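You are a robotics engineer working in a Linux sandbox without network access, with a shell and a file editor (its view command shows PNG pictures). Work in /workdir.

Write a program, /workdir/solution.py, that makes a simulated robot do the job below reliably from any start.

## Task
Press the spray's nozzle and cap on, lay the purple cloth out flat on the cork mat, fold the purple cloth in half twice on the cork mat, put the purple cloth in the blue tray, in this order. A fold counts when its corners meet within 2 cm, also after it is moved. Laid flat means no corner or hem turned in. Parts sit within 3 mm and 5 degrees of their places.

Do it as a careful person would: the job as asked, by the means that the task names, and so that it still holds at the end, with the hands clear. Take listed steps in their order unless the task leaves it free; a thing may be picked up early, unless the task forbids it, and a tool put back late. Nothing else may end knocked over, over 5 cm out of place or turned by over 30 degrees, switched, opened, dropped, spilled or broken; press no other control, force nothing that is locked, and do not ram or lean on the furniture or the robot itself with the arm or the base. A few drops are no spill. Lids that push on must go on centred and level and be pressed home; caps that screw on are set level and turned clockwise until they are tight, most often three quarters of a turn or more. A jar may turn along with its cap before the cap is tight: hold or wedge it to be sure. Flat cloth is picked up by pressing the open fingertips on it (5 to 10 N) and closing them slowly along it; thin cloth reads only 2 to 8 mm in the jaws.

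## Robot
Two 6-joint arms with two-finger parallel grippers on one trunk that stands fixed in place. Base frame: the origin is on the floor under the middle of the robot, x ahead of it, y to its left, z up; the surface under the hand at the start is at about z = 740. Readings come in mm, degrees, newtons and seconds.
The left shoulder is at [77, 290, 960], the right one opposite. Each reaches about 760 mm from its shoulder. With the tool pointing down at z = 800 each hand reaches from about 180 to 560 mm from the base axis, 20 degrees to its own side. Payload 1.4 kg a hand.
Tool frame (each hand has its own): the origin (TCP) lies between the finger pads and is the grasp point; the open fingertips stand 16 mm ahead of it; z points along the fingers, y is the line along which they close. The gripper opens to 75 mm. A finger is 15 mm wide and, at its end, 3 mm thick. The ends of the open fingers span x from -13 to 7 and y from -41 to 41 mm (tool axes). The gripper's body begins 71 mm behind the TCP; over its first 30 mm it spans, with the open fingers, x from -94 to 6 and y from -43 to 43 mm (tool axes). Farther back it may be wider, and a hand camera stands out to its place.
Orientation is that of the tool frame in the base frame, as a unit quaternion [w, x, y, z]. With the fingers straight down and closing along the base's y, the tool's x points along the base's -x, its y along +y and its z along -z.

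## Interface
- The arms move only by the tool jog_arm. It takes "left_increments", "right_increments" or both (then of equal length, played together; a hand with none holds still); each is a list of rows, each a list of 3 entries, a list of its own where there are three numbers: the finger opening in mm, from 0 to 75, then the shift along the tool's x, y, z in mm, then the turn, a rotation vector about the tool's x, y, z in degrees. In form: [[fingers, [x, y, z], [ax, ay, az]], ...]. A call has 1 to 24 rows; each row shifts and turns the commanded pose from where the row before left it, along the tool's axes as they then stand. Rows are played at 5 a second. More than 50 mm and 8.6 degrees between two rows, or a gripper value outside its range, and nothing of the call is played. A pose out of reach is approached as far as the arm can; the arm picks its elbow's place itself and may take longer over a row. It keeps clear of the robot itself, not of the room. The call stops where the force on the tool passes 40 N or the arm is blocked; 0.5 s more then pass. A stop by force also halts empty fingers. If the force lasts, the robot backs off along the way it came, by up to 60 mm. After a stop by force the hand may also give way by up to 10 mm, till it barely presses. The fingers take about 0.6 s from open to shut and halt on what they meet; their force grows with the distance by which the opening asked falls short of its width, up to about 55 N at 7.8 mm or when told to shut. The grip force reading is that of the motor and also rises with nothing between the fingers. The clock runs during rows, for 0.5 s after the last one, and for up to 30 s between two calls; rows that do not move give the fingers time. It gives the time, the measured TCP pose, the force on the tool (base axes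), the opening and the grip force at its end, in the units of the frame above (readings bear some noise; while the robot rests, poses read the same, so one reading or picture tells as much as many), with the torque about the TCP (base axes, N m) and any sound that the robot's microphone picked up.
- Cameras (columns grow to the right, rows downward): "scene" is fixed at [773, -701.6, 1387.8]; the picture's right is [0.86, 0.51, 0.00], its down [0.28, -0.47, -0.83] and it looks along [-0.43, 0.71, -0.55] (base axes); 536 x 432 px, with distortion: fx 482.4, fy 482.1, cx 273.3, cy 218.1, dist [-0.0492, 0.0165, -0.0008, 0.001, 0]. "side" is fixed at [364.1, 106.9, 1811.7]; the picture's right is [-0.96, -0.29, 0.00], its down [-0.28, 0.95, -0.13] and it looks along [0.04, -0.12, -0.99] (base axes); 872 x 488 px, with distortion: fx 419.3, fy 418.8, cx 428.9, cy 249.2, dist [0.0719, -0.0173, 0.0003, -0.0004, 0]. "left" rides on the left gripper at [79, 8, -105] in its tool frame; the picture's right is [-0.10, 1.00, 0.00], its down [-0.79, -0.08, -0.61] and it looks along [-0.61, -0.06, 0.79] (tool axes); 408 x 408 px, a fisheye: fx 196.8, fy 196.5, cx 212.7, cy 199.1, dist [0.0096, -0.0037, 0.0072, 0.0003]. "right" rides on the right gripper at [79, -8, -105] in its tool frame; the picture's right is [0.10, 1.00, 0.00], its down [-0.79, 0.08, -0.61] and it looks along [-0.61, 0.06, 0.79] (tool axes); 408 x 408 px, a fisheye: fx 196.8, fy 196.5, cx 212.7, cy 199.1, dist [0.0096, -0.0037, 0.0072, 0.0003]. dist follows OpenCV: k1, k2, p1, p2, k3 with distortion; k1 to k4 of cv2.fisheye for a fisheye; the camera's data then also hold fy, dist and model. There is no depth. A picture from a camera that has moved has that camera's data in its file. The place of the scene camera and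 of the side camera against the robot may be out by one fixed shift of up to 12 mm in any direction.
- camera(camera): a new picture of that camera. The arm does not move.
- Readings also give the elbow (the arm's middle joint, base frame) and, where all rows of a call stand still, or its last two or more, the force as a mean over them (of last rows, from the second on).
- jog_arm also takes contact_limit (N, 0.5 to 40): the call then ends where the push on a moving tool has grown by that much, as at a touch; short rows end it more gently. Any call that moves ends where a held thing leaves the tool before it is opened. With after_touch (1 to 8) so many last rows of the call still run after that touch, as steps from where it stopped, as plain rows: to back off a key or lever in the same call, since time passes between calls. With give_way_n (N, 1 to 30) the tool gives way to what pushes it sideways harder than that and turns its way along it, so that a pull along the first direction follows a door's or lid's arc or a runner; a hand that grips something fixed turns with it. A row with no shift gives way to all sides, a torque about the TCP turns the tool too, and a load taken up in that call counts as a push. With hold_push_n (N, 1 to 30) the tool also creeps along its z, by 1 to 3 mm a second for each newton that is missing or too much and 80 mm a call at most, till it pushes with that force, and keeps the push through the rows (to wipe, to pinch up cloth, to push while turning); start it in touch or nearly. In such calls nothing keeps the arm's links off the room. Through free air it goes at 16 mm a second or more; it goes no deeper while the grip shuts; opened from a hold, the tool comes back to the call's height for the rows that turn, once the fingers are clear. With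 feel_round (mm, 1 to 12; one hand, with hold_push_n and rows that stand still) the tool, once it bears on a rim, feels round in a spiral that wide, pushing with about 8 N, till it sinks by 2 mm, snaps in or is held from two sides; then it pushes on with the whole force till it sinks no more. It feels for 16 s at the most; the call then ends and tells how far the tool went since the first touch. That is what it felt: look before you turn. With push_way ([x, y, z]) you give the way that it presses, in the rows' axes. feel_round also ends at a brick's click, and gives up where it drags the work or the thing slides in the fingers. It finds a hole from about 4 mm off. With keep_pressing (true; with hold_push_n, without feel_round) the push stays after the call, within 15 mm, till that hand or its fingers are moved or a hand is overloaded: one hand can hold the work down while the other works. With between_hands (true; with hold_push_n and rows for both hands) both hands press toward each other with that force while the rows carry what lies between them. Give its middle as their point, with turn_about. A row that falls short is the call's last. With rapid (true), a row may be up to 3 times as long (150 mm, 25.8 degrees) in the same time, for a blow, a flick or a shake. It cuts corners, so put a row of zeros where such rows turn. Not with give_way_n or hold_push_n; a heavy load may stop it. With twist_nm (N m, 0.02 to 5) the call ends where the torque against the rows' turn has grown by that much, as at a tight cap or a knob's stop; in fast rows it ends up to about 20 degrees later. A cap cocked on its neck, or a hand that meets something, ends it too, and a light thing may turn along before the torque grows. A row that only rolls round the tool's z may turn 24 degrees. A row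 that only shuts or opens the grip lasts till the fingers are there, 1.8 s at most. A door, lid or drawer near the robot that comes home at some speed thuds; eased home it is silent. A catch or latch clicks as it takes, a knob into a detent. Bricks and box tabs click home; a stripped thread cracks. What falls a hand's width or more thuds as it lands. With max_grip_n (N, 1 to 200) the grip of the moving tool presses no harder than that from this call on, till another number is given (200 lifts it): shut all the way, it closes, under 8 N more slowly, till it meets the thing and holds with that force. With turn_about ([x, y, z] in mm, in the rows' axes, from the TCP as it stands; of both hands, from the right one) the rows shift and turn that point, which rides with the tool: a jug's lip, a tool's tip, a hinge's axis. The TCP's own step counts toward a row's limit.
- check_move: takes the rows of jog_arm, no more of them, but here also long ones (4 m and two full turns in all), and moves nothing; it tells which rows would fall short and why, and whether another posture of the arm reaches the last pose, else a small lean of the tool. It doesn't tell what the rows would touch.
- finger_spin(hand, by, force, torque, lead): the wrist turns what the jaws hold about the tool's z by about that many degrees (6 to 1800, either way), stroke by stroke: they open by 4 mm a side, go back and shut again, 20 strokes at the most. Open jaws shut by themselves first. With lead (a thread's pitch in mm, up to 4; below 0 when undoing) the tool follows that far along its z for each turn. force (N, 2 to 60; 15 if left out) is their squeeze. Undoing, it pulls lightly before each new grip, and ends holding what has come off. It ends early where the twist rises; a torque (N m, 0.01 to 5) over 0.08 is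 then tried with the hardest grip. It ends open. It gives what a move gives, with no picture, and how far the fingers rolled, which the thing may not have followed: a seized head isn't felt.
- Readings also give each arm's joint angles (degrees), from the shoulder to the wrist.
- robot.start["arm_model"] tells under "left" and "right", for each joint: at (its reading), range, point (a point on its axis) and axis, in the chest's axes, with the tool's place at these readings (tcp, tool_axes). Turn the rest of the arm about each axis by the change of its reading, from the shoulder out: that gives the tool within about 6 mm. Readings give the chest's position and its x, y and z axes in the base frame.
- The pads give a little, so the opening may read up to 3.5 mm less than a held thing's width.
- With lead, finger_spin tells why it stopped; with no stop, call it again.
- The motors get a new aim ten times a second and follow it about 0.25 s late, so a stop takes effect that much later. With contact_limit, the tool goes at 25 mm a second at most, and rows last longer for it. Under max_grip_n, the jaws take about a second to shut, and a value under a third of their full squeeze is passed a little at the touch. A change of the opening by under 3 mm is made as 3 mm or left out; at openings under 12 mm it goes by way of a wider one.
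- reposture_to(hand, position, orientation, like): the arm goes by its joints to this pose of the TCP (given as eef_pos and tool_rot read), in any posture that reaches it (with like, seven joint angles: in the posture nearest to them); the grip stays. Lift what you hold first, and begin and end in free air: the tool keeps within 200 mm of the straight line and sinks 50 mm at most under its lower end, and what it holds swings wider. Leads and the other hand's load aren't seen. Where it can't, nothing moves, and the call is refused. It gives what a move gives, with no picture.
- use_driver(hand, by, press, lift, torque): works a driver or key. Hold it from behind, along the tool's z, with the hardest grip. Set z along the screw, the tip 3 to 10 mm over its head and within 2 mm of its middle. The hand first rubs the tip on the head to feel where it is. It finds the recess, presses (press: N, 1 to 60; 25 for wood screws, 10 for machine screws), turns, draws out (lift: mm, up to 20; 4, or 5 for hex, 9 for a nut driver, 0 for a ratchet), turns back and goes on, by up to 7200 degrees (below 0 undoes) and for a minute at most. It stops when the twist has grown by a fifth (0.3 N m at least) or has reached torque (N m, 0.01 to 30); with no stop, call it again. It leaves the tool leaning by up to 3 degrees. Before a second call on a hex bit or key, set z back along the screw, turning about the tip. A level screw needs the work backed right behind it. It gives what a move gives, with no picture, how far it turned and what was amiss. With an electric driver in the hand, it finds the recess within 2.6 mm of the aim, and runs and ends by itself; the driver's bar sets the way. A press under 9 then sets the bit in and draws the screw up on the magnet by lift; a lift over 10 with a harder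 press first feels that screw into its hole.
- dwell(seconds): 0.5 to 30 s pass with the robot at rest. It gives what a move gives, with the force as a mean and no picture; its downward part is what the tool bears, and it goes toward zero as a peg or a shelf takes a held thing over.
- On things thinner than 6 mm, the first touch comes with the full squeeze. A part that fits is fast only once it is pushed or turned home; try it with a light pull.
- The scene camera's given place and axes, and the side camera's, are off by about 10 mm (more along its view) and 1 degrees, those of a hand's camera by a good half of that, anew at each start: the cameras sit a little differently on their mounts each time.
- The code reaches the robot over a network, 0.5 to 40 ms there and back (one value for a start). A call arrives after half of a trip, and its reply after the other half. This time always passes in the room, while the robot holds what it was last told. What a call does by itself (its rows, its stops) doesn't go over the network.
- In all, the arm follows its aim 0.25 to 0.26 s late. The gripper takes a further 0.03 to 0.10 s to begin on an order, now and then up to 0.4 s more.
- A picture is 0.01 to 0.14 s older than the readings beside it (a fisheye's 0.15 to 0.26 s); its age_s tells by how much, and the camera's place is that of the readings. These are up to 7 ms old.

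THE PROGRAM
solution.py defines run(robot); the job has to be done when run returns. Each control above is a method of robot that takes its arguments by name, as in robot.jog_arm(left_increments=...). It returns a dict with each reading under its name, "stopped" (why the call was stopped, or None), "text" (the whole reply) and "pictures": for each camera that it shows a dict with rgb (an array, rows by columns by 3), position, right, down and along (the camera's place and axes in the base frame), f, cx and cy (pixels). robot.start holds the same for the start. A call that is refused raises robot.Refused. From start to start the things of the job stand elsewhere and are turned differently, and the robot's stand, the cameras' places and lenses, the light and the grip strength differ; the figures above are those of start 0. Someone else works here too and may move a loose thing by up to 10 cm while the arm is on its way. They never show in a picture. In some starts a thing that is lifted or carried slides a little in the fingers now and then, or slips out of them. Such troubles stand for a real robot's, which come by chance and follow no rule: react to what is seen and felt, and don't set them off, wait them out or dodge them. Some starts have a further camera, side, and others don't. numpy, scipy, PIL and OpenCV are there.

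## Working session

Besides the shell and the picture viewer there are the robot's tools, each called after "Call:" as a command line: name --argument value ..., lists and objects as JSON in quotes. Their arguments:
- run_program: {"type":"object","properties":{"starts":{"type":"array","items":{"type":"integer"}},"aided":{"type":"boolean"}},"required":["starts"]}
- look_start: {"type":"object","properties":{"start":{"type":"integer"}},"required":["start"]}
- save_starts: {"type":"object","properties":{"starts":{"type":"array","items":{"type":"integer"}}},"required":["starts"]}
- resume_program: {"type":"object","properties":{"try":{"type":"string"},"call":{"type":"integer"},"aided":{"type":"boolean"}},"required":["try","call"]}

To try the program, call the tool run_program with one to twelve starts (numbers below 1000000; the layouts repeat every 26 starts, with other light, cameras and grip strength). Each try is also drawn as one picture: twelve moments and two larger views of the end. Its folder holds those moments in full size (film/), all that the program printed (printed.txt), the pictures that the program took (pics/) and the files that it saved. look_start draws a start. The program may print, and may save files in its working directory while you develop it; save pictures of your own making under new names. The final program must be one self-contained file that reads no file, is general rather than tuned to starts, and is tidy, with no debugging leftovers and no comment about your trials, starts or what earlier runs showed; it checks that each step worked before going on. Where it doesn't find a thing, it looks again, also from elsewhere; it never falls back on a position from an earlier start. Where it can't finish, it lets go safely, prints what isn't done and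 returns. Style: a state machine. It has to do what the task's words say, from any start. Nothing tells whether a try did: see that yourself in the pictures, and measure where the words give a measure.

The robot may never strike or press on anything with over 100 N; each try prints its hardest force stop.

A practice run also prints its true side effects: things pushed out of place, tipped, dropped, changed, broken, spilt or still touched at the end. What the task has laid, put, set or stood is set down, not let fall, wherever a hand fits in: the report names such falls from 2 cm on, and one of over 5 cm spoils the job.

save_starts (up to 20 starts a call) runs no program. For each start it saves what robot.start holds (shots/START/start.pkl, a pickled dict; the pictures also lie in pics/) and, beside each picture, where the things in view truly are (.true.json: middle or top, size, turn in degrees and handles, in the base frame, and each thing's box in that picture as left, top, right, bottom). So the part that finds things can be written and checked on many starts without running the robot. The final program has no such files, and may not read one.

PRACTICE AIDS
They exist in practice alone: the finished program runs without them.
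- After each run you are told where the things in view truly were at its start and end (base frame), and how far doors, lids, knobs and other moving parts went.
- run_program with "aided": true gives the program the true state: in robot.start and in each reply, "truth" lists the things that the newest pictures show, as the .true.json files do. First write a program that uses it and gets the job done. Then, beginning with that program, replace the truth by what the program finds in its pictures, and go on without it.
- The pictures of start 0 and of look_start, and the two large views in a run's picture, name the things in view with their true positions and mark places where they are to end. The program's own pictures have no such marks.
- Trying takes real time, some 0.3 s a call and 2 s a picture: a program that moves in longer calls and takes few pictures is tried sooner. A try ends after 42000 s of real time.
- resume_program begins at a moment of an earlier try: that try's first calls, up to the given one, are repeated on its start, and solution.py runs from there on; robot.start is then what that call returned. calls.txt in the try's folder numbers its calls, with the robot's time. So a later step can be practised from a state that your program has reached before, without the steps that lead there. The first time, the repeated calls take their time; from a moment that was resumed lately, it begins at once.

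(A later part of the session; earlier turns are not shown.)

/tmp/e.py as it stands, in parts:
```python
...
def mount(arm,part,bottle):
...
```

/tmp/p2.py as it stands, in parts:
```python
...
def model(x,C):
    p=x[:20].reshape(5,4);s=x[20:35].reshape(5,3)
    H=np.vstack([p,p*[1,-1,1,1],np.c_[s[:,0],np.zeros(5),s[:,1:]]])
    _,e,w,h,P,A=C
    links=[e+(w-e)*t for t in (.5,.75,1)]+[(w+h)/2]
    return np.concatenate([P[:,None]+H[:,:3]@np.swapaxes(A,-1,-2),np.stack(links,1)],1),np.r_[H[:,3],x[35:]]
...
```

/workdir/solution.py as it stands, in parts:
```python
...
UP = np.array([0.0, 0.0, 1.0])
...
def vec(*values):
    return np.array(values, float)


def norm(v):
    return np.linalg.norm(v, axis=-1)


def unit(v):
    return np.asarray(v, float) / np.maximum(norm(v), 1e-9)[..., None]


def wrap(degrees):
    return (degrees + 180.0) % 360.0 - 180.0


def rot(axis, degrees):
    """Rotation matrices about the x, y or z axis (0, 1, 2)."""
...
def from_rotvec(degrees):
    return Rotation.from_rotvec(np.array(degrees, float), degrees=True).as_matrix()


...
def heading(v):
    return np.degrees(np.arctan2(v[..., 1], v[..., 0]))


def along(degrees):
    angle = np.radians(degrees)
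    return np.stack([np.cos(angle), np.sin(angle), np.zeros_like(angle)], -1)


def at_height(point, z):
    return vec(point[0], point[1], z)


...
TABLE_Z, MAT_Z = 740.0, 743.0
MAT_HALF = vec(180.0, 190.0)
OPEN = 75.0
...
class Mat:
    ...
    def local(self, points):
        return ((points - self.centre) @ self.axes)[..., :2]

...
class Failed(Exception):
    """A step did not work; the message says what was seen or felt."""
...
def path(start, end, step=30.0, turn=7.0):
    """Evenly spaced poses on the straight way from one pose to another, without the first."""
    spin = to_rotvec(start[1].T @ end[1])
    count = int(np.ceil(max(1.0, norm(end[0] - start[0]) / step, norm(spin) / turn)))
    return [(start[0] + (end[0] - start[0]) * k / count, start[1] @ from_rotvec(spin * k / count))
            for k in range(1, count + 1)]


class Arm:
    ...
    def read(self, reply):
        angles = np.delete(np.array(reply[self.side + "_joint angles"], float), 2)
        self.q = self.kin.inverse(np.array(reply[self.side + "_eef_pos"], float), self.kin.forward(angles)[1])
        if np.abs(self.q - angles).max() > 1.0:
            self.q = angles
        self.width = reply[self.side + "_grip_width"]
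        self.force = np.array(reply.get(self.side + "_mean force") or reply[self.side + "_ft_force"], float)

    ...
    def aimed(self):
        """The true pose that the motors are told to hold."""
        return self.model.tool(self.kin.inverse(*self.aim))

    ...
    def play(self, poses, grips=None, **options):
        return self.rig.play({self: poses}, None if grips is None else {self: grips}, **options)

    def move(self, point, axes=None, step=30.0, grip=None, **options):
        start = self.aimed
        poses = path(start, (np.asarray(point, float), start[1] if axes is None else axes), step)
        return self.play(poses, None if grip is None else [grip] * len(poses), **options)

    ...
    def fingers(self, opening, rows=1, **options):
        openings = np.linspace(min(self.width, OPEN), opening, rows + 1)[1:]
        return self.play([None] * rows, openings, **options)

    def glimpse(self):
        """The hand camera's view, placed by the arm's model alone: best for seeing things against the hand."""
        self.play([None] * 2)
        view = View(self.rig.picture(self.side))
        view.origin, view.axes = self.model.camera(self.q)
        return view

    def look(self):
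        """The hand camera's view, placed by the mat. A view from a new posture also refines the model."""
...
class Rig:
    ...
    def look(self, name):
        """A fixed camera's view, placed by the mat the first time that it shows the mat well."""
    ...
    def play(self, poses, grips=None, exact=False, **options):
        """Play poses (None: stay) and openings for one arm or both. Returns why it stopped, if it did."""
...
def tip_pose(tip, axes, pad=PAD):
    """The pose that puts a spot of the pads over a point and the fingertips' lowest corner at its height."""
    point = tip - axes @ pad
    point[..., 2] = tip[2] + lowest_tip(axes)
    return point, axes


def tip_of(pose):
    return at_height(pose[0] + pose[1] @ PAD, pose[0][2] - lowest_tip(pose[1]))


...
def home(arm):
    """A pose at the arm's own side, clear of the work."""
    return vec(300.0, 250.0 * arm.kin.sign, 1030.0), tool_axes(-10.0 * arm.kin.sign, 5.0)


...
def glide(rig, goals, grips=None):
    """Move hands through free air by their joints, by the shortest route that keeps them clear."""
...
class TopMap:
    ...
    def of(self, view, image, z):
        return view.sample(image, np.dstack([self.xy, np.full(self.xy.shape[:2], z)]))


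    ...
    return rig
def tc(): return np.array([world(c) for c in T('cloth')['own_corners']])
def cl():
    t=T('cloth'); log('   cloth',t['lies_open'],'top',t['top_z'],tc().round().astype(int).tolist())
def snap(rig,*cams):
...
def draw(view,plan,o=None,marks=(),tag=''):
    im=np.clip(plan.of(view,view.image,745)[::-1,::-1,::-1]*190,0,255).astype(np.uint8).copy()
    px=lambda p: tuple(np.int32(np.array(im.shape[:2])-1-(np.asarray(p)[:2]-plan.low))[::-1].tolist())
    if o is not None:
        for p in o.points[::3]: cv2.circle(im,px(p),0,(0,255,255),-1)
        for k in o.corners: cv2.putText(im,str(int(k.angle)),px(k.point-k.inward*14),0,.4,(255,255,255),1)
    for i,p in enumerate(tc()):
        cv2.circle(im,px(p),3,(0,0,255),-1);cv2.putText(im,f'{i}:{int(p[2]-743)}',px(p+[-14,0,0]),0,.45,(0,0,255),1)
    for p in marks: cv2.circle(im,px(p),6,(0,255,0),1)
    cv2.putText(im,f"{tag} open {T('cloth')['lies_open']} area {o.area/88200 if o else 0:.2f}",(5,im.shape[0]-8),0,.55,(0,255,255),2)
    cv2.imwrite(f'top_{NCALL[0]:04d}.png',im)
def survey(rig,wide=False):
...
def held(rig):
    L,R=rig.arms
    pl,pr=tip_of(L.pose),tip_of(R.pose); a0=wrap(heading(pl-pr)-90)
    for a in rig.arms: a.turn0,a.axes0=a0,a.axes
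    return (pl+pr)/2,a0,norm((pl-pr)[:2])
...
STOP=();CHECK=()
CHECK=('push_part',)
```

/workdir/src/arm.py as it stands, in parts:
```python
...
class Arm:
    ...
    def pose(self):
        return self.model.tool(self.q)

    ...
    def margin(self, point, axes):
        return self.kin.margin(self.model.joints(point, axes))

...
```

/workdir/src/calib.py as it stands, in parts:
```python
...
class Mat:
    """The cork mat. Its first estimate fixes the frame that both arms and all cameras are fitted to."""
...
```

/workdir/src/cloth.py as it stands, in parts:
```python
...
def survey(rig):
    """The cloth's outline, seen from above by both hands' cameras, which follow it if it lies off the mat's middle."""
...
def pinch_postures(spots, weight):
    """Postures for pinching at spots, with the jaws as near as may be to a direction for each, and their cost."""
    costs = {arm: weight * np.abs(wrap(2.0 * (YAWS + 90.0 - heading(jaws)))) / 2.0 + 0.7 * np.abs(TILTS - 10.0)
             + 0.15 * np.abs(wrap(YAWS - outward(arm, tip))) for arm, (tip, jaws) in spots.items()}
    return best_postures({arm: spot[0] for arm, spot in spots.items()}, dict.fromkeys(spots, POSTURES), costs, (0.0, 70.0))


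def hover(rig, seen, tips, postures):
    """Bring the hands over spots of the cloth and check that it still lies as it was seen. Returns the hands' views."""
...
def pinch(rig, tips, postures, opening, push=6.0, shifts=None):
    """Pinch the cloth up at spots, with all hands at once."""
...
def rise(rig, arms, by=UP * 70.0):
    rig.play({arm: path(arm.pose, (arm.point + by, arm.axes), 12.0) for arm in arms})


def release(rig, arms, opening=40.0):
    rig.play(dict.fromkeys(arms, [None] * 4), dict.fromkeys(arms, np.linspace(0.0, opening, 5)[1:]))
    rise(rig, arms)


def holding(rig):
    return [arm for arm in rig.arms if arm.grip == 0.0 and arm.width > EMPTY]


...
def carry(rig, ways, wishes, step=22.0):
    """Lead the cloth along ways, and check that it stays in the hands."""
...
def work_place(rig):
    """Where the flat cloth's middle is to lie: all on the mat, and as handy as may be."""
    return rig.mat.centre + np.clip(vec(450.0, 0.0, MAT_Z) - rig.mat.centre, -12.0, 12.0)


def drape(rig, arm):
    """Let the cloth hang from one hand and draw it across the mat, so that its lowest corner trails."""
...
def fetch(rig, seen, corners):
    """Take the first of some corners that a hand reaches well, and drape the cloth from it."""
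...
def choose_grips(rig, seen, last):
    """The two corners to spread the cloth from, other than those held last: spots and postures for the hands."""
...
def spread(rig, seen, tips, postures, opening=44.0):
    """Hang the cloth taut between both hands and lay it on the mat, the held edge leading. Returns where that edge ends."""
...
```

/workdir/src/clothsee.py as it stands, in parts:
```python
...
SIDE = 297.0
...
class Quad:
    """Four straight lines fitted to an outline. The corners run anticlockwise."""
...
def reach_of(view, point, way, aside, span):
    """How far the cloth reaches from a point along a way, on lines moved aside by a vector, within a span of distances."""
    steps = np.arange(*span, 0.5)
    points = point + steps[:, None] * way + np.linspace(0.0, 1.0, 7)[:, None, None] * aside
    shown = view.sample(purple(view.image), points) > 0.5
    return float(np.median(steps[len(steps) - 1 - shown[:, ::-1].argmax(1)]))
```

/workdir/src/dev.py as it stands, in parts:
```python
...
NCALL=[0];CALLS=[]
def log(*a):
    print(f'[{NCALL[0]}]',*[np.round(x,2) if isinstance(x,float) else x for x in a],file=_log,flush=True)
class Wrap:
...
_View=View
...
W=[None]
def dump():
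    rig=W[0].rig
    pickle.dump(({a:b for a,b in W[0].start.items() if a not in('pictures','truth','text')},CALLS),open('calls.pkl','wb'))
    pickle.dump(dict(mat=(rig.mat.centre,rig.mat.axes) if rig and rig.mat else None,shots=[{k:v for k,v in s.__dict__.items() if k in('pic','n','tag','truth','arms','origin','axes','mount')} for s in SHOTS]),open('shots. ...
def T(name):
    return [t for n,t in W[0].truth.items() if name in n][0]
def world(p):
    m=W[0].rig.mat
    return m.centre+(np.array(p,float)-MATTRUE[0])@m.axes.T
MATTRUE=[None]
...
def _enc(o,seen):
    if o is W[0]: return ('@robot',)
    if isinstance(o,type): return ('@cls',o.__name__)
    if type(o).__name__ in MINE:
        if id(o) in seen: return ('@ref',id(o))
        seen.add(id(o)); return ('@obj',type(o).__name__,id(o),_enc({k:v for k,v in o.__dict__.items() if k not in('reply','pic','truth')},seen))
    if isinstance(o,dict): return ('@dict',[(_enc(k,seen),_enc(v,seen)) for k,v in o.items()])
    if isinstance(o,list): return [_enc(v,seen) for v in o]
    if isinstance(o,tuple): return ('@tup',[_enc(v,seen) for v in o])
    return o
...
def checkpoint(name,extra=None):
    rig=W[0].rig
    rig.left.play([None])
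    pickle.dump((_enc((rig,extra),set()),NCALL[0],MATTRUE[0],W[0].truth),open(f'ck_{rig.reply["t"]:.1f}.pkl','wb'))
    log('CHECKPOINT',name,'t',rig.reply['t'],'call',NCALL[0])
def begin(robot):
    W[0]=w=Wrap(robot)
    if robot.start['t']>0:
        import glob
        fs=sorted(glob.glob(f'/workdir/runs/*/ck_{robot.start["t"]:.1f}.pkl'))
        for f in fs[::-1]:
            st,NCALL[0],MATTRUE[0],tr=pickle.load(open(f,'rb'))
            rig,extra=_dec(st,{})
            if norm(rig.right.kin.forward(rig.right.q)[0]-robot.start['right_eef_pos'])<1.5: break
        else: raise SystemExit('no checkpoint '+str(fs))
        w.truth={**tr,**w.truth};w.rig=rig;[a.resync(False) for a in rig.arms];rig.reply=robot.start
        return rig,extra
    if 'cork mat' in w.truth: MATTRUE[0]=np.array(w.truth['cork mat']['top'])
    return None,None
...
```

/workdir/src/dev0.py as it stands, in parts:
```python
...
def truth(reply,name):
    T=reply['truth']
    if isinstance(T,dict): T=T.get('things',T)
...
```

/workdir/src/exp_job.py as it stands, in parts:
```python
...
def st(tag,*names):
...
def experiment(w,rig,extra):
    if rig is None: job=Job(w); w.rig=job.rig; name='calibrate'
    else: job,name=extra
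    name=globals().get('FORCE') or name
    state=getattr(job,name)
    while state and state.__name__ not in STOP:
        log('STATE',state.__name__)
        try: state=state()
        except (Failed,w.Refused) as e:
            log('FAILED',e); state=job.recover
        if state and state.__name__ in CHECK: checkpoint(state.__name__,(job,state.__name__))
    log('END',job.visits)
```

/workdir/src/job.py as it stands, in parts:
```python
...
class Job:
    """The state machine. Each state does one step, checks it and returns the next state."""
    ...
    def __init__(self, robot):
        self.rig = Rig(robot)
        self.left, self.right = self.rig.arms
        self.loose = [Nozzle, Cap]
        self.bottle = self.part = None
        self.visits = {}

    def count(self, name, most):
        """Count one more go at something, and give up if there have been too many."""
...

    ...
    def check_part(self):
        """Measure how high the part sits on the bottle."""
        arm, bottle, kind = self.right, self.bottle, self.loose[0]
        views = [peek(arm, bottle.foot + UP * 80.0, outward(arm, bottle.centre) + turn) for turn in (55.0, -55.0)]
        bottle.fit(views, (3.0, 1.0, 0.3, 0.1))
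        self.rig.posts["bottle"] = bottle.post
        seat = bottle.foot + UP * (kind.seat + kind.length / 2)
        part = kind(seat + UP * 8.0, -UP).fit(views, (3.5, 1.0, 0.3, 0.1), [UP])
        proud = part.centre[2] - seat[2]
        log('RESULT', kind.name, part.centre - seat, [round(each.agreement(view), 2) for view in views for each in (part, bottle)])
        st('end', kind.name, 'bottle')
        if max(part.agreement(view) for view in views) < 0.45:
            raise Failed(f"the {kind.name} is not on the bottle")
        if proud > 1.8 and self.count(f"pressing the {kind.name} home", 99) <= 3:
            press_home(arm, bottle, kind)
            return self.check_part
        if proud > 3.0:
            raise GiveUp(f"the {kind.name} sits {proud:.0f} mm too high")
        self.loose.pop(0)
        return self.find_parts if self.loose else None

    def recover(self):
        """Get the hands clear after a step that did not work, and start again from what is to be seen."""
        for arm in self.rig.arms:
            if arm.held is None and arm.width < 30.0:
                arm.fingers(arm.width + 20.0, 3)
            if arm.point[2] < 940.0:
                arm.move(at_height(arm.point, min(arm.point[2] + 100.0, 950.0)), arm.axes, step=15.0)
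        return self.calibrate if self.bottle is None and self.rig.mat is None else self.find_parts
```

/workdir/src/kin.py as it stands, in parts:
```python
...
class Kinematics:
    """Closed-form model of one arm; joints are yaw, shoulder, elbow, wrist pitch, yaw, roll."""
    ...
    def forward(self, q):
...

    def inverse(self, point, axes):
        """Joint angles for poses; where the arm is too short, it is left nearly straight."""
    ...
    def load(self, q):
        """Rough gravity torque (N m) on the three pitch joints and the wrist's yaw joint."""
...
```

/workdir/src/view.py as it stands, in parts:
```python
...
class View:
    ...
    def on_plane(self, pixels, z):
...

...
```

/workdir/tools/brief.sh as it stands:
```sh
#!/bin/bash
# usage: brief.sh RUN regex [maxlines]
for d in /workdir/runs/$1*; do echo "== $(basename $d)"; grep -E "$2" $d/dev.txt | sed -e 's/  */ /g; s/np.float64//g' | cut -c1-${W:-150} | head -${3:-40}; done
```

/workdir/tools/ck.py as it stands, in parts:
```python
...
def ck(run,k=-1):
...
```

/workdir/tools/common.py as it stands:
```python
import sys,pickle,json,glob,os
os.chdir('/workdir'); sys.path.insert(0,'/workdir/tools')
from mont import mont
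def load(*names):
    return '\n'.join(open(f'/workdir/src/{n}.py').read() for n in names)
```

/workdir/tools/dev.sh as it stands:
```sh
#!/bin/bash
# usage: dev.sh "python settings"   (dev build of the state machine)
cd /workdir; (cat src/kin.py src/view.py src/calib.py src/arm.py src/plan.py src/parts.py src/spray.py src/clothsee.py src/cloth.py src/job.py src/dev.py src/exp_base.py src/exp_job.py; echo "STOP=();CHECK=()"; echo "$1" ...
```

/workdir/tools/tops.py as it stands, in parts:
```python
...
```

```bash
cd /workdir && cat >> src/cloth.py <<'E'


def pinch_crease(rig, seen, tips, way, opening, push):
    """Pinch the cloth half way between its two ends along a way, and measure that the halves are of equal length."""
    def excess(arm, view, point):
        inward = unit(seen.centre - tips[arm]) * 20.0 if len(tips) == 2 else np.cross(UP, way) * 80.0
        point = at_height(point - (len(tips) == 1) * inward / 2.0, MAT_Z + 2.0 * (3 - len(tips)))
        ahead, behind = (reach_of(view, point, side * way, inward, (60.0, 200.0)) for side in (1.0, -1.0))
        log('      halves', arm.side, ahead, behind)
        return ahead - behind

    postures, cost = pinch_postures({arm: (tip, way) for arm, tip in tips.items()}, 3.0)
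    if cost > 1000.0:
        raise Failed("the cloth's middle is out of reach")
    postures = {arm: rot(2, wrap(2.0 * (heading(way) - heading(axes[:, 1]))) / 2.0) @ axes for arm, axes in postures.items()}
    views = hover(rig, seen, tips, postures)
    tips = {arm: tip + way * np.clip(excess(arm, views[arm], tip) / 2.0, -8.0, 8.0) for arm, tip in tips.items()}
    for _ in range(1):
        pinch(rig, tips, postures, opening, push)
        errors = {arm: excess(arm, arm.glimpse(), tip_of(arm.pose)) for arm in tips}
        log('   crease', [round(e, 1) for e in errors.values()])
    if len(holding(rig)) < len(tips):
        release(rig, list(tips), opening)
        raise Failed("the fingers did not get the cloth")


def fold(rig, arms, way, end, lean):
    """Lift the pinched crease till both halves hang, and lay them one on the other with the crease leading along a way to an end."""
    tips = {arm: tip_of(arm.aimed) for arm in arms}
    middle = np.mean(list(tips.values()), axis=0)
    across = unit(arms[0].axes[:, 1] * [1.0, 1.0, 0.0]) if len(arms) == 1 else np.cross(UP, unit(tips[arms[0]] - tips[arms[1]]))
    turn = wrap(2.0 * (heading(way) - heading(across))) / 2.0
    stages = [(at_height(middle, MAT_Z + 70.0), 0.0, 0.0), (at_height(middle, MAT_Z + 145.0), 0.0, 0.0)]
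    lay = [(end - way * back + UP * height, turn, lean * share) for back, height, share in
           ((180.0, 143.0, 0.0), (135.0, 105.0, 0.3), (90.0, 85.0, 0.6), (55.0, 52.0, 0.9), (22.0, 22.0, 1.0), (0.0, 11.0, 1.0))]
    axes = {arm: arm.aimed[1] for arm in arms}
    for part in (stages + lay[:1], lay[1:]):
        ways = {arm: [point + rot(2, turn) @ at_height(tips[arm] - middle, 0.0) for point, turn, _ in part] for arm in arms}
        wishes = {arm: [from_rotvec(np.cross(UP, way) * more) @ rot(2, turn) @ axes[arm] for _, turn, more in part] for arm in arms}
        carry(rig, ways, wishes, 14.0)
        rig.play({arms[0]: [None] * 3})
        spy('fold')
    rig.play(dict.fromkeys(arms, [None] * 3), dict.fromkeys(arms, [8.0, 16.0, 24.0]))
    rise(rig, arms, UP * 55.0 + way * 25.0)
E
python3 - <<'E'
p='/workdir/src/job.py'; s=open(p).read()
s=s.replace('''        self.bottle = self.part = None
''','''        self.bottle = self.part = self.seen = None
        self.held_last, self.areas = [], []
''')
s=s.replace("        return self.find_parts if self.loose else None\n",'''        return self.find_parts if self.loose else self.look_at_cloth

    def look_at_cloth(self):
        """Tell from the cloth's outline whether it lies flat on the mat, or else how to open it further."""
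        self.count("laying the cloth flat", 30)
        seen = self.seen = survey(self.rig)
        quad = Quad(seen)
        show(seen, quad, 'look')
        on_mat = (np.abs(self.rig.mat.local(quad.corners)) < MAT_HALF - 2.0).all()
        if on_mat and quad.sides.min() > SIDE - 12.0 and quad.gaps.max() < 9.0 and quad.wobble < 9.0:
            self.held_last, self.areas = [], []
            return self.fold_first
        self.areas.append(seen.area)
        stuck = len(self.areas) > 4 and max(self.areas[-4:]) < min(max(self.areas[:-4]) + 0.03, 0.88)
        away = np.abs(self.rig.mat.local(seen.centre)).max() > 170.0
        return self.fetch_cloth if stuck or away else self.spread_cloth

    def fetch_cloth(self):
        """Bring the cloth to the mat with one hand, which also shakes its folds out."""
        self.held_last, self.areas = [], []
        fetch(self.rig, self.seen, sorted(self.seen.corners, key=lambda corner: norm(corner.point - self.rig.mat.centre) + corner.angle))
        return self.look_at_cloth

    def spread_cloth(self):
        grips = choose_grips(self.rig, self.seen, self.held_last)
        if grips is None:
            return self.fetch_cloth
        unlike, tips, postures = grips
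        mark(tips, unlike)
        self.held_last = spread(self.rig, self.seen, tips, postures)
        return self.look_at_cloth

    def fold_first(self):
        """Fold the near half under the far half."""
        rig, quad = self.rig, Quad(self.seen)
        middles = quad.corners + quad.ways / 2.0
        ends = middles[[middles[:, 1].argmax(), middles[:, 1].argmin()]]
        line = unit(ends[0] - ends[1])
        tips = {arm: end - arm.kin.sign * line * 15.0 for arm, end in zip(rig.arms, ends)}
        before()
        pinch_crease(rig, self.seen, tips, np.cross(line, UP), 46.0, 6.0)
        fold(rig, rig.arms, along(180.0), work_place(rig) - vec(120.0, 0.0, 0.0), LEAN())
        self.seen = survey(rig)
        show(self.seen, Quad(self.seen), 'fold1')
        return self.fold_second

    def fold_second(self):
        """Fold the left half under the right half."""
        rig, quad = self.rig, Quad(self.seen)
        longer = quad.sides.argmax() % 2
        way = unit(quad.ways[longer] - quad.ways[longer + 2])
        before()
        pinch_crease(rig, self.seen, {self.left: quad.centre}, way * np.sign(way[1]), 62.0, 9.0)
        fold(rig, [self.left], along(90.0), at_height([max(quad.centre[0], rig.mat.centre[0] - 60.0), rig.mat.centre[1] + 110.0], MAT_Z), LEAN())
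        self.seen = survey(rig)
        show(self.seen, Quad(self.seen), 'fold2')
        return self.fetch_cloth
''')
a=s.index("    def recover(self):")
s=s[:a]+'''    def recover(self):
        """Get the hands clear after a step that did not work, and start again from what is to be seen."""
        rig = self.rig
        if rig.mat is None:
            return self.calibrate
        if not self.loose:
            self.put_cloth_down()
        for arm in rig.arms:
            if arm.held is None and arm.width < 30.0:
                arm.fingers(arm.width + 20.0, 3)
            if arm.point[2] < 940.0:
                arm.move(at_height(arm.point, min(arm.point[2] + 100.0, 950.0)), arm.axes, step=15.0)
        return self.find_parts if self.loose else self.look_at_cloth

    def put_cloth_down(self):
        """Lay down a cloth that is still held."""
        arms = holding(self.rig)
        if len(arms) == 2:
            self.rig.play({arm: path(arm.aimed, tip_pose(at_height(tip_of(arm.aimed), MAT_Z + 25.0), arm.aimed[1]), 20.0) for arm in arms})
            release(self.rig, arms)
        elif arms:
            other = self.left if arms[0] is self.right else self.right
            glide(self.rig, {other: home(other)}, {other: [OPEN]})
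            drape(self.rig, arms[0])
'''
open(p,'w').write(s)
E
cat > src/exp_base.py <<'E'
def tc(): return np.array([world(c) for c in T('cloth')['own_corners']])
def yt(A): return int(heading(-A[:,0])),int(round(np.degrees(np.arcsin(-A[2,0]))))
def spy(tag):
    if MATTRUE[0] is None or not globals().get('SPY'): return
    W[0].rig.look('scene').tag=tag; log('   spy',tag,tc().round().astype(int).tolist())
LAST={}
import random
def LEAN():
    LAST['lean']=random.choice(globals().get('LEANS',[0.,25.])); return LAST['lean']
def before():
    if MATTRUE[0] is not None: LAST['before']=tc()
def px(plan,p): return tuple(np.int32(np.array(plan.xy.shape[:2])-1-(np.asarray(p)[:2]-plan.low))[::-1].tolist())
def save_top():
    im=LAST['im']; plan=LAST['plan']; c=LAST['c']
    u,v=px(plan,c); u=int(np.clip(u,240,im.shape[1]-240)); v=int(np.clip(v,220,im.shape[0]-220))
    out=im[v-220:v+220,u-240:u+240].copy()
    cv2.putText(out,LAST['text'],(5,432),0,.7,(0,255,255),2); cv2.imwrite(LAST['file'],out)
def mark(tips,unlike):
    for p in tips.values(): cv2.circle(LAST['im'],px(LAST['plan'],p),9,(0,255,0),2)
    LAST['text']+=f' u{unlike:.0f}'; save_top()
    if MATTRUE[0] is not None: log('   choose',round(unlike),[(int(norm(tc()-p).argmin()),int(norm(tc()-p).min())) for p in tips.values()])
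def show(o,q,tag):
    plan=o.plan; view=o.views[0]
    im=np.clip(plan.of(view,view.image,745)[::-1,::-1,::-1]*190,0,255).astype(np.uint8).copy()
    for p in o.points[::4]: cv2.circle(im,px(plan,p),0,(0,255,255),-1)
    for k in o.corners: cv2.putText(im,str(int(k.angle)),px(plan,k.point-k.inward*16),0,.55,(255,255,255),1)
    text=f'{tag} a{o.area:.2f}'
    log('   QUAD',tag,'area',round(o.area,3),'sides',q.sides,'gaps',q.gaps,'wob',round(q.wobble,1))
    if MATTRUE[0] is not None:
        C=tc(); t=T('cloth'); text+=f" o{t['lies_open']}"
        for i,p in enumerate(C):
            cv2.circle(im,px(plan,p),4,(0,0,255),-1);cv2.putText(im,f'{i}:{int(p[2]-743)}',px(plan,p+[-16,0,0]),0,.55,(0,0,255),1)
        log('   TRUE',tag,t['lies_open'],'top',t['top_z'],'sides',norm(C-np.roll(C,-1,0)).round(),'z',(C[:,2]-743).round())
        if tag=='fold1':
            B=LAST['before']; far=np.argsort(-B[:,0]); prs=[(i,min(far[2:],key=lambda j:abs(B[j,1]-B[i,1]))) for i in sorted(far[:2],key=lambda i:-B[i,1])]
            LAST['prs']=prs; log('   MISS1 lean',LAST.get('lean'),[(C[i]-C[j]).round().tolist() for i,j in prs])
            text+=' m'+str([int(norm(C[i]-C[j])) for i,j in prs])
        if tag in('fold2','tray') and 'prs' in LAST:
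            (a,b),(c,d)=LAST['prs']; m=int(norm(C[:,None]-C).max())
            log('   MISS2',tag,'lean',LAST.get('lean'),'max',m,'first',[(C[i]-C[j]).round().tolist() for i,j in LAST['prs']],'second',[(C[i]-C[j]).round().tolist() for i,j in ((c,a),(d,b))])
            text+=f' m{m}'
    LAST.update(im=im,plan=plan,text=text,c=o.centre,file=f'top_{NCALL[0]:04d}.png'); save_top()
E
python3 - <<'E'
p='/workdir/src/exp_job.py'; s=open(p).read()
s=s.replace('''    while state and state.__name__ not in STOP:
        log('STATE',state.__name__)''','''    if globals().get('NOSPRAY') and job.loose:
        job.loose=[]; job.find_parts=job.look_at_cloth
    while state and state.__name__ not in STOP and getattr(job.rig,'reply',{'t':0})['t']<globals().get('TMAX',1e9):
        log('STATE',state.__name__,getattr(job.rig,'reply',{'t':0})['t'])''')
s=s.replace("name=globals().get('FORCE') or name","name=(rig and globals().get('FORCE')) or name")
s=s.replace("        if state and state.__name__ in CHECK: checkpoint(state.__name__,(job,state.__name__))","""        if 'find_parts' in job.__dict__ and job.rig.mat is not None and len(job.right.model.poses)>3: del job.find_parts
        if state and state.__name__ in CHECK: checkpoint(state.__name__,(job,state.__name__))""")
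open(p,'w').write(s)
p='/workdir/src/dev.py'; s=open(p).read()
s=s.replace("pickle.dump((_enc((rig,extra),set()),NCALL[0],MATTRUE[0],W[0].truth)","W[0].truth['@last']={k:v for k,v in LAST.items() if k in('prs','before')}\n    pickle.dump((_enc((rig,extra),set()),NCALL[0],MATTRUE[0],W[0].truth)")
s=s.replace("w.truth={**tr,**w.truth};","w.truth={**tr,**w.truth};LAST.update(tr.get('@last',{}));")
s=s.replace("if k not in('reply','pic','truth')}","if k not in('reply','pic','truth','seen','arms0')}")
open(p,'w').write(s)
E
tools/dev.sh "CHECK=('fold_first','fold_second');NOSPRAY=1;SPY=1;TMAX=300"; grep -n "CHECK\b" solution.py | tail -3
```

```text
1984:        if state and state.__name__ in CHECK: checkpoint(state.__name__,(job,state.__name__))
1986:STOP=();CHECK=()
1987:CHECK=('fold_first','fold_second');NOSPRAY=1;SPY=1;TMAX=300
```

```bash
cd /workdir && python3 - <<'E'
p='/workdir/src/exp_job.py'; s=open(p).read()
s=s.replace("    state=getattr(job,name)\n","    state=getattr(job,name)\n    if not hasattr(job,'seen'):\n        job.seen=survey(job.rig) if not job.loose and name!='look_at_cloth' else None\n")
open(p,'w').write(s)
E
cat > tools/fake.py <<'E'
# kinematic stand-in robot with a flat painted cloth, for catching code errors and unreachable plans
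exec(open('/workdir/tools/ck.py').read())
class Fake:
    class Refused(Exception): pass
    def __init__(s,n,poly):
        s.start=pickle.load(open(f'/workdir/shots/{n}/start.pkl','rb')); s.start.pop('truth',None)
        import json
        s.mat=np.array([t for t in json.load(open(f'/workdir/shots/{n}/pics/000_scene.true.json'))['things'] if 'cork' in t['name']][0]['top'])
        s.poly=poly; s.t=0; s.kin={};s.pose={};s.mount={};s.w={}; s.bad=0
        for a in('left','right'):
            s.kin[a]=Kinematics(s.start['arm_model'][a],s.start['chest position'])
            s.pose[a]=s.kin[a].forward(np.delete(np.array(s.start[a+'_joint angles']),2)); v=_View(s.start['pictures'][a])
            p,A=s.pose[a]; s.mount[a]=A.T@(v.origin-p),A.T@v.axes; s.w[a]=75.
    def jog_arm(s,**k):
        for a in s.kin:
            for g,d,r in k.get(a+'_increments',[]):
                assert norm(np.array(d))<=50 and norm(np.array(r))<=8.6
                p,A=s.pose[a]; s.pose[a]=p+A@d,A@from_rotvec(r); s.w[a]=max(g,2.5)
                m=s.kin[a].margin(s.kin[a].inverse(*s.pose[a]))
                if m<-2: print('   FAKE out of reach',a,s.pose[a][0],round(m,1))
            if 'hold_push_n' in k and a+'_increments' in k: s.pose[a]=tip_pose(at_height(tip_of(s.pose[a]),745),s.pose[a][1])
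        s.t+=.5+.2*max(len(k.get(a+'_increments',[])) for a in s.kin)
        r=dict(t=s.t,stopped=None,text='')
        for a in s.kin:
            r.update({a+'_joint angles':np.insert(s.kin[a].inverse(*s.pose[a]),2,0),a+'_eef_pos':s.pose[a][0],a+'_grip_width':s.w[a],a+'_ft_force':[0,0,0]})
        return r
    def camera(s,camera):
        pic=dict(s.start['pictures'][camera])
        if camera in s.kin:
            p,A=s.pose[camera]; R=A@s.mount[camera][1]; pic.update(position=p+A@s.mount[camera][0],right=R[:,0],down=R[:,1],along=R[:,2])
        v=_View(pic); h,w=v.image.shape[:2]; P=v.on_plane(np.stack(np.meshgrid(np.arange(0,w,.5)-.25,np.arange(0,h,.5)-.25),-1),743)[...,:2]-s.mat[:2]
        im=np.full(P.shape[:2]+(3,),190,np.uint8); im[(np.abs(P)<MAT_HALF).all(-1)]=(170,122,78)
        for poly,col in ((np.array([[85,220],[305,220],[305,440],[85,440]]),(60,110,180)),(np.array(s.poly),(150,110,195))):
            M=np.zeros((1600,1600),np.uint8); cv2.fillPoly(M,[np.int32(poly[:,::-1]+800)],1); I=np.clip(np.round(P+800),0,1599).astype(int); im[M[I[...,0],I[...,1]]>0]=col
        pic['rgb']=cv2.resize(im,(w,h),interpolation=cv2.INTER_AREA); return dict(pictures={camera:pic})
def make(n,poly):
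    f=Fake(n,poly); W[0]=w=Wrap(f); job=Job(w); w.rig=job.rig; job.loose=[]
    job.rig.mat=Mat(f.mat,0.)
    for a in job.rig.arms: a.model.x[:]=0; a.model.learn=lambda *k:None
    glide(job.rig,{a:home(a) for a in job.rig.arms})
    return f,job
def step(state):
    t=time.process_time()
    try: nxt=state()
    except Failed as e: print('FAILED',state.__name__,e); return None
    print('>>',state.__name__,'->',nxt and nxt.__name__,'cpu',round(time.process_time()-t,1)); return nxt
os.chdir('/tmp')
E
cat > /tmp/a.py <<'E'
import sys; sys.path.insert(0,'/workdir/tools')
exec(open('/workdir/tools/fake.py').read())
_l=log
def log(*a):
    if 'stretch' not in a[0] and 'QUAD' not in a[0] and 'pinch' not in a[0] and 'halves' not in a[0]: _l(*a)
sq=lambda x0,x1,y0,y1:[[x0,y0],[x1,y0],[x1,y1],[x0,y1]]
for n in (2,22):
    for poly in ([[-100,280],[20,230],[60,330],[-60,420]],[[150,150],[140,-140],[-90,0]],[[-148,148],[-148,-148],[148,-100],[148,148]],[[-148,148],[-148,-148],[148,-148],[148,90]],sq(-148,148,-148,148)):
        f,job=make(n,poly); s=step(job.look_at_cloth); s=step(s)
    f.poly=sq(-130,20,-148,148); job.seen=survey(job.rig); step(job.fold_second)
E
tools/dev.sh "CHECK=('fold_first','fold_second');NOSPRAY=1;SPY=1;TMAX=300"; python3 /tmp/a.py 2>&1 | cut -c1-170
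```

```text
>> look_at_cloth -> fetch_cloth cpu 1.1
   hover left (-67, 10) 0.0
>> fetch_cloth -> look_at_cloth cpu 0.6
>> look_at_cloth -> spread_cloth cpu 0.6
   hover left (-112, 10) 0.0
   hover right (-59, 10) 0.0
   laid 1.0 -2.41 215.74 332.74 [((-110, 10), (-112, 10)), ((-57, 10), (-59, 10))]
>> spread_cloth -> look_at_cloth cpu 3.9
>> look_at_cloth -> spread_cloth cpu 0.5
   hover left (-52, 10) 0.0
   hover right (52, 10) 0.0
   laid -1.0 -0.26 227.05 328.05 [((-52, 10), (-52, 10)), ((52, 10), (52, 10))]
>> spread_cloth -> look_at_cloth cpu 4.2
>> look_at_cloth -> spread_cloth cpu 0.5
   hover left (-59, 10) 0.0
   hover right (52, 10) 0.0
   laid -1.0 0.49 229.56 330.56 [((-60, 10), (-59, 10)), ((52, 10), (52, 10))]
>> spread_cloth -> look_at_cloth cpu 4.2
>> look_at_cloth -> fold_first cpu 0.6
   hover left (-89, 10) 0.0
   hover right (90, 10) 0.0
   crease [0.5, 0.5]
>> fold_first -> fold_second cpu 2.8
   hover left (0, 10) 0.0
   crease [0.0]
>> fold_second -> fetch_cloth cpu 1.2
>> look_at_cloth -> fetch_cloth cpu 1.1
   hover left (-67, 10) 0.0
>> fetch_cloth -> look_at_cloth cpu 0.6
>> look_at_cloth -> spread_cloth cpu 0.5
   hover left (-7, 45) 0.0
   hover right (-7, 35) 0.0
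   laid 1.0 -1.64 191.08 332.08 [((-5, 45), (-7, 45)), ((-5, 35), (-7, 35))]
>> spread_cloth -> look_at_cloth cpu 4.0
>> look_at_cloth -> spread_cloth cpu 0.6
   hover left (-45, 10) 0.0
   hover right (45, 10) 0.0
   laid -1.0 -0.33 222.4 331.4 [((-44, 10), (-45, 10)), ((45, 10), (45, 10))]
>> spread_cloth -> look_at_cloth cpu 4.8
>> look_at_cloth -> spread_cloth cpu 0.5
   hover left (-52, 10) 0.0
   hover right (45, 10) 0.0
   laid -1.0 0.46 224.6 333.6 [((-52, 10), (-52, 10)), ((44, 10), (45, 10))]
>> spread_cloth -> look_at_cloth cpu 4.1
>> look_at_cloth -> fold_first cpu 0.5
   hover left (-89, 25) 0.0
   hover right (90, 10) 0.0
   crease [1.5, 0.5]
>> fold_first -> fold_second cpu 2.5
   hover left (0, 30) 0.0
   crease [0.5]
>> fold_second -> fetch_cloth cpu 1.1
```

Call:
run_program --starts '[0,1,2,3,4,22]' --aided true

```text
start 0: the program ran to its end; ended at 342 s after 225 calls; force stops 0; side effects: none; picture: runs/026_start0/film.png
truly, at the start (base frame, mm): screen spray bottle middle [486.0, -245.0, 797.0], turned -74.0 degrees; black spray nozzle middle [389.0, -268.0, 748.0], turned 77.0 degrees; teal spray cap middle [341.0, -250.0, 753.0], turned 71.0 degrees; purple cloth middle [371.0, 322.0, 759.0], its own corners [[451.0, 321.0, 743.0], [423.0, 248.0, 741.0], [302.0, 335.0, 741.0], [381.0, 419.0, 741.0]], 24% lying open; cork mat top [438.0, -20.0, 743.0], turned -90.0 degrees; blue tray top [633.0, 310.0, 744.0], turned -90.0 degrees; new display middle [391.0, -406.0, 755.0], turned -90.0 degrees; cracked display middle [458.0, -557.0, 775.0], turned -90.0 degrees; blue keypad cover middle [458.0, -583.0, 777.0], turned -90.0 degrees; small parts board middle [463.0, -406.0, 746.0], turned -90.0 degrees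; red scrap tray middle [463.0, -751.0, 752.0], turned -90.0 degrees
truly, at the end (base frame, mm): screen spray bottle middle [486.0, -245.0, 797.0], turned -75.0 degrees; black spray nozzle middle [389.0, -268.0, 748.0], turned 77.0 degrees; teal spray cap middle [341.0, -250.0, 753.0], turned 71.0 degrees; purple cloth middle [378.0, -37.0, 752.0], its own corners [[294.0, -134.0, 764.0], [311.0, 132.0, 761.0], [300.0, -127.0, 744.0], [538.0, -128.0, 760.0]], 39% lying open; cork mat top [438.0, -20.0, 743.0], turned -90.0 degrees; blue tray top [633.0, 310.0, 744.0], turned -90.0 degrees; new display middle [391.0, -406.0, 755.0], turned -90.0 degrees; small parts board middle [463.0, -406.0, 746.0], turned -90.0 degrees; blue tray middle [633.0, 310.0, 755.0], turned -90.0 degrees

start 1: the program ran to its end; ended at 340 s after 216 calls; force stops 0; side effects: none; picture: runs/026_start1/film.png
truly, at the start (base frame, mm): screen spray bottle middle [488.0, -296.0, 797.0], turned 156.0 degrees; black spray nozzle middle [517.0, -355.0, 748.0], turned 59.0 degrees; teal spray cap middle [403.0, -334.0, 753.0], turned -171.0 degrees; purple cloth middle [458.0, 277.0, 761.0], its own corners [[535.0, 284.0, 752.0], [497.0, 222.0, 741.0], [389.0, 252.0, 741.0], [397.0, 376.0, 741.0]], 30% lying open; cork mat top [538.0, -70.0, 743.0], turned -90.0 degrees; blue tray top [733.0, 260.0, 744.0], turned -90.0 degrees; new display middle [491.0, -456.0, 755.0], turned -90.0 degrees; cracked display middle [558.0, -607.0, 775.0], turned -90.0 degrees; small parts board middle [563.0, -456.0, 746.0], turned -90.0 degrees; blue keypad cover middle [558.0, -633.0, 777.0], turned -90.0 degrees
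truly, at the end (base frame, mm): screen spray bottle middle [488.0, -296.0, 797.0], turned 156.0 degrees; black spray nozzle middle [517.0, -355.0, 748.0], turned 59.0 degrees; teal spray cap middle [403.0, -334.0, 753.0], turned -171.0 degrees; purple cloth middle [526.0, -58.0, 750.0], its own corners [[671.0, 60.0, 748.0], [662.0, -172.0, 745.0], [397.0, -207.0, 745.0], [386.0, 87.0, 744.0]], 81% lying open; cork mat top [538.0, -70.0, 743.0], turned -90.0 degrees; blue tray top [733.0, 260.0, 744.0], turned -90.0 degrees; new display middle [491.0, -456.0, 755.0], turned -90.0 degrees; small parts board middle [563.0, -456.0, 746.0], turned -90.0 degrees; blue tray middle [733.0, 260.0, 755.0], turned -90.0 degrees; cracked display middle [558.0, -607.0, 775.0], turned -90.0 degrees

start 2: the program ran to its end; ended at 300 s after 189 calls; force stops 0; side effects: none; picture: runs/026_start2/film.png
truly, at the start (base frame, mm): screen spray bottle middle [296.0, -282.0, 797.0], turned -51.0 degrees; black spray nozzle middle [410.0, -270.0, 748.0], turned 41.0 degrees; teal spray cap middle [606.0, -227.0, 753.0], turned -101.0 degrees; purple cloth middle [356.0, 263.0, 757.0], its own corners [[438.0, 274.0, 742.0], [401.0, 203.0, 741.0], [280.0, 263.0, 741.0], [301.0, 387.0, 741.0]], 32% lying open; cork mat top [388.0, -20.0, 743.0], turned -90.0 degrees; blue tray top [583.0, 310.0, 744.0], turned -90.0 degrees; new display middle [341.0, -406.0, 755.0], turned -90.0 degrees; cracked display middle [408.0, -557.0, 775.0], turned -90.0 degrees; blue keypad cover middle [408.0, -583.0, 777.0], turned -90.0 degrees; small parts board middle [413.0, -406.0, 746.0], turned -90.0 degrees; blue tray middle [583.0, 310.0, 755.0], turned -90.0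 degrees; red scrap tray middle [413.0, -751.0, 752.0], turned -90.0 degrees; keypad cellphone leaflet middle [647.0, -583.0, 873.0], turned -90.0 degrees
truly, at the end (base frame, mm): screen spray bottle middle [296.0, -282.0, 797.0], turned -51.0 degrees; black spray nozzle middle [410.0, -270.0, 748.0], turned 41.0 degrees; teal spray cap middle [606.0, -227.0, 753.0], turned -101.0 degrees; purple cloth middle [395.0, -41.0, 748.0], its own corners [[276.0, -115.0, 744.0], [487.0, -136.0, 744.0], [540.0, 98.0, 749.0], [269.0, 101.0, 744.0]], 80% lying open; cork mat top [388.0, -20.0, 743.0], turned -90.0 degrees; blue tray top [583.0, 310.0, 744.0], turned -90.0 degrees; new display middle [341.0, -406.0, 755.0], turned -90.0 degrees; small parts board middle [413.0, -406.0, 746.0], turned -90.0 degrees; blue tray middle [583.0, 310.0, 755.0], turned -90.0 degrees

start 3: the program ran to its end; ended at 339 s after 221 calls; force stops 0; side effects: none; picture: runs/026_start3/film.png
truly, at the start (base frame, mm): screen spray bottle middle [352.0, -407.0, 797.0], turned -98.0 degrees; black spray nozzle middle [435.0, -234.0, 748.0], turned -66.0 degrees; teal spray cap middle [425.0, -281.0, 753.0], turned -25.0 degrees; purple cloth middle [435.0, 336.0, 760.0], its own corners [[512.0, 374.0, 743.0], [502.0, 288.0, 742.0], [373.0, 289.0, 741.0], [401.0, 379.0, 793.0]], 24% lying open; cork mat top [488.0, -20.0, 743.0], turned -90.0 degrees; blue tray top [683.0, 310.0, 744.0], turned -90.0 degrees; new display middle [441.0, -406.0, 755.0], turned -90.0 degrees; cracked display middle [508.0, -557.0, 775.0], turned -90.0 degrees; blue keypad cover middle [508.0, -583.0, 777.0], turned -90.0 degrees; small parts board middle [513.0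, -406.0, 746.0], turned -90.0 degrees
truly, at the end (base frame, mm): screen spray bottle middle [352.0, -407.0, 797.0], turned -98.0 degrees; black spray nozzle middle [435.0, -234.0, 748.0], turned -66.0 degrees; teal spray cap middle [425.0, -281.0, 753.0], turned -25.0 degrees; purple cloth middle [483.0, -7.0, 745.0], its own corners [[628.0, 137.0, 746.0], [338.0, 139.0, 744.0], [336.0, -155.0, 746.0], [618.0, -154.0, 745.0]], 98% lying open; cork mat top [488.0, -20.0, 743.0], turned -90.0 degrees; blue tray top [683.0, 310.0, 744.0], turned -90.0 degrees; new display middle [441.0, -406.0, 755.0], turned -90.0 degrees; small parts board middle [513.0, -406.0, 746.0], turned -90.0 degrees; blue tray middle [683.0, 310.0, 755.0], turned -90.0 degrees; cracked display middle [508.0, -557.0, 775.0], turned -90.0 degrees

start 4: the program ran to its end; ended at 336 s after 230 calls; force stops 0; side effects: none; picture: runs/026_start4/film.png
truly, at the start (base frame, mm): screen spray bottle middle [515.0, -283.0, 797.0], turned 98.0 degrees; black spray nozzle middle [438.0, -335.0, 748.0], turned 107.0 degrees; teal spray cap middle [590.0, -305.0, 753.0], turned -175.0 degrees; purple cloth middle [493.0, 298.0, 759.0], its own corners [[562.0, 332.0, 746.0], [539.0, 253.0, 741.0], [437.0, 276.0, 741.0], [420.0, 395.0, 741.0]], 26% lying open; cork mat top [538.0, -70.0, 743.0], turned -90.0 degrees; blue tray top [733.0, 260.0, 744.0], turned -90.0 degrees
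truly, at the end (base frame, mm): screen spray bottle middle [515.0, -283.0, 797.0], turned 98.0 degrees; black spray nozzle middle [438.0, -335.0, 748.0], turned 107.0 degrees; teal spray cap middle [590.0, -305.0, 753.0], turned -175.0 degrees; purple cloth middle [461.0, -56.0, 746.0], its own corners [[512.0, 94.0, 747.0], [536.0, 80.0, 745.0], [520.0, -212.0, 748.0], [539.0, -194.0, 747.0]], 51% lying open; cork mat top [538.0, -70.0, 743.0], turned -90.0 degrees; blue tray top [733.0, 260.0, 744.0], turned -90.0 degrees; new display middle [491.0, -456.0, 755.0], turned -90.0 degrees; small parts board middle [563.0, -456.0, 746.0], turned -90.0 degrees

start 22: the program ran to its end; ended at 338 s after 219 calls; force stops 0; side effects: none; picture: runs/026_start22/film.png
truly, at the start (base frame, mm): screen spray bottle middle [429.0, -356.0, 797.0], turned 12.0 degrees; black spray nozzle middle [617.0, -339.0, 748.0], turned -179.0 degrees; teal spray cap middle [500.0, -283.0, 753.0], turned -92.0 degrees; purple cloth middle [456.0, 290.0, 759.0], its own corners [[534.0, 313.0, 741.0], [506.0, 236.0, 741.0], [391.0, 260.0, 742.0], [380.0, 394.0, 741.0]], 28% lying open; cork mat top [538.0, -70.0, 743.0], turned -90.0 degrees; blue tray top [733.0, 260.0, 744.0], turned -90.0 degrees; new display middle [491.0, -456.0, 755.0], turned -90.0 degrees; steel display retainer middle [558.0, -607.0, 775.0], turned -90.0 degrees; cracked display middle [558.0, -607.0, 775.0], turned -90.0 degrees; blue keypad cover middle [558.0, -633.0, 777.0], turned -90.0 degrees; small parts board middle [563.0, -456.0, 746.0], turned -90.0 degrees
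truly, at the end (base frame, mm): screen spray bottle middle [429.0, -356.0, 797.0], turned 12.0 degrees; black spray nozzle middle [617.0, -339.0, 748.0], turned -179.0 degrees; teal spray cap middle [500.0, -283.0, 753.0], turned -92.0 degrees; purple cloth middle [515.0, -63.0, 745.0], its own corners [[661.0, 88.0, 745.0], [662.0, -207.0, 744.0], [373.0, -209.0, 750.0], [378.0, 72.0, 750.0]], 98% lying open; cork mat top [538.0, -70.0, 743.0], turned -90.0 degrees; blue tray top [733.0, 260.0, 744.0], turned -90.0 degrees; blue tray middle [733.0, 260.0, 755.0], turned -90.0 degrees; small parts board middle [563.0, -456.0, 746.0], turned -90.0 degrees; new display middle [491.0, -456.0, 755.0], turned -90.0 degrees; steel display retainer middle [558.0, -607.0, 775.0], turned -90.0 degrees; cracked display middle [558.0, -607.0, 775.0], turned -90.0 degrees; blue keypad cover middle [558.0, -633.0, 777.0], turned -90.0 degrees
```

```bash
cd /workdir; python3 tools/tops.py 026 8 240; W=150 tools/brief.sh 026 "FAILED|MISS|crease|Trace|Error|TEXT" 8
```

```text
== 026_start0
[199] TEXT left hand out of reach, approached as far as the arm can: row 9 (row 9: the arm would meet the other arm; short by 4.0 mm and 0.0 degrees)
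[200] TEXT right hand out of reach, approached as far as the arm can: row 1 (row 1: the arm would meet the other arm; short by 21.0 mm and 2.0 degrees
[208] TEXT right hand out of reach, approached as far as the arm can: row 4 (row 4: the arm would meet the other arm; short by 8.0 mm and 0.0 degrees)
[215] TEXT right hand out of reach, approached as far as the arm can: row 1 (row 1: the arm would meet the other arm; short by 4.0 mm and 0.0 degrees)
== 026_start1
== 026_start2
[69] TEXT left hand out of reach, approached as far as the arm can: row 1 (row 1: the arm would meet the other arm; short by 28.0 mm and 2.0 degrees)
[74] TEXT left hand out of reach, approached as far as the arm can: row 1 (row 1: the arm would meet the other arm; short by 25.0 mm and 2.0 degrees)
[74] TEXT right hand out of reach, approached as far as the arm can: row 1 (row 1: the arm would meet the other arm; short by 7.0 mm and 3.0 degrees)
[75] TEXT right hand out of reach, approached as far as the arm can: row 1 (row 1: the arm would meet the other arm; short by 14.0 mm and 5.0 degrees)
[152] FAILED the fingers did not get the cloth
[153] TEXT left hand out of reach, approached as far as the arm can: row 2 (row 2: the arm would meet the other arm; short by 5.0 mm and 0.0 degrees)
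== 026_start22
[165] TEXT left hand out of reach, approached as far as the arm can: row 9 (row 9: the arm would meet the other arm; short by 21.0 mm and 1.0 degrees)
[165] TEXT right hand out of reach, approached as far as the arm can: row 9 (row 9: the arm would meet the other arm; short by 10.0 mm and 1.0 degrees
[166] TEXT right hand out of reach, approached as far as the arm can: row 1 (row 1: the arm would meet the other arm; short by 17.0 mm and 0.0 degrees
[174] TEXT left hand out of reach, approached as far as the arm can: row 4 (row 4: the arm would meet the other arm; short by 5.0 mm and 1.0 degrees)
[175] TEXT right hand out of reach, approached as far as the arm can: row 1 (row 1: the arm would meet the other arm; short by 4.0 mm and 0.0 degrees)
[176] TEXT right hand out of reach, approached as far as the arm can: row 1 (row 1: the arm would meet the other arm; short by 4.0 mm and 0.0 degrees)
[177] TEXT right hand out of reach, approached as far as the arm can: row 1 (row 1: the arm would meet the other arm; short by 4.0 mm and 0.0 degrees)
[178] TEXT right hand out of reach, approached as far as the arm can: row 1 (row 1: the arm would meet the other arm; short by 4.0 mm and 0.0 degrees)
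== 026_start3
== 026_start4
[143] TEXT right hand out of reach, approached as far as the arm can: row 9 (row 9: the arm would meet the other arm; short by 7.0 mm and 1.0 degrees)
[216] crease [-18.5, -68.0]
[229] MISS1 lean 25.0 [[-24.0, 14.0, 2.0], [19.0, 18.0, -1.0]]
```

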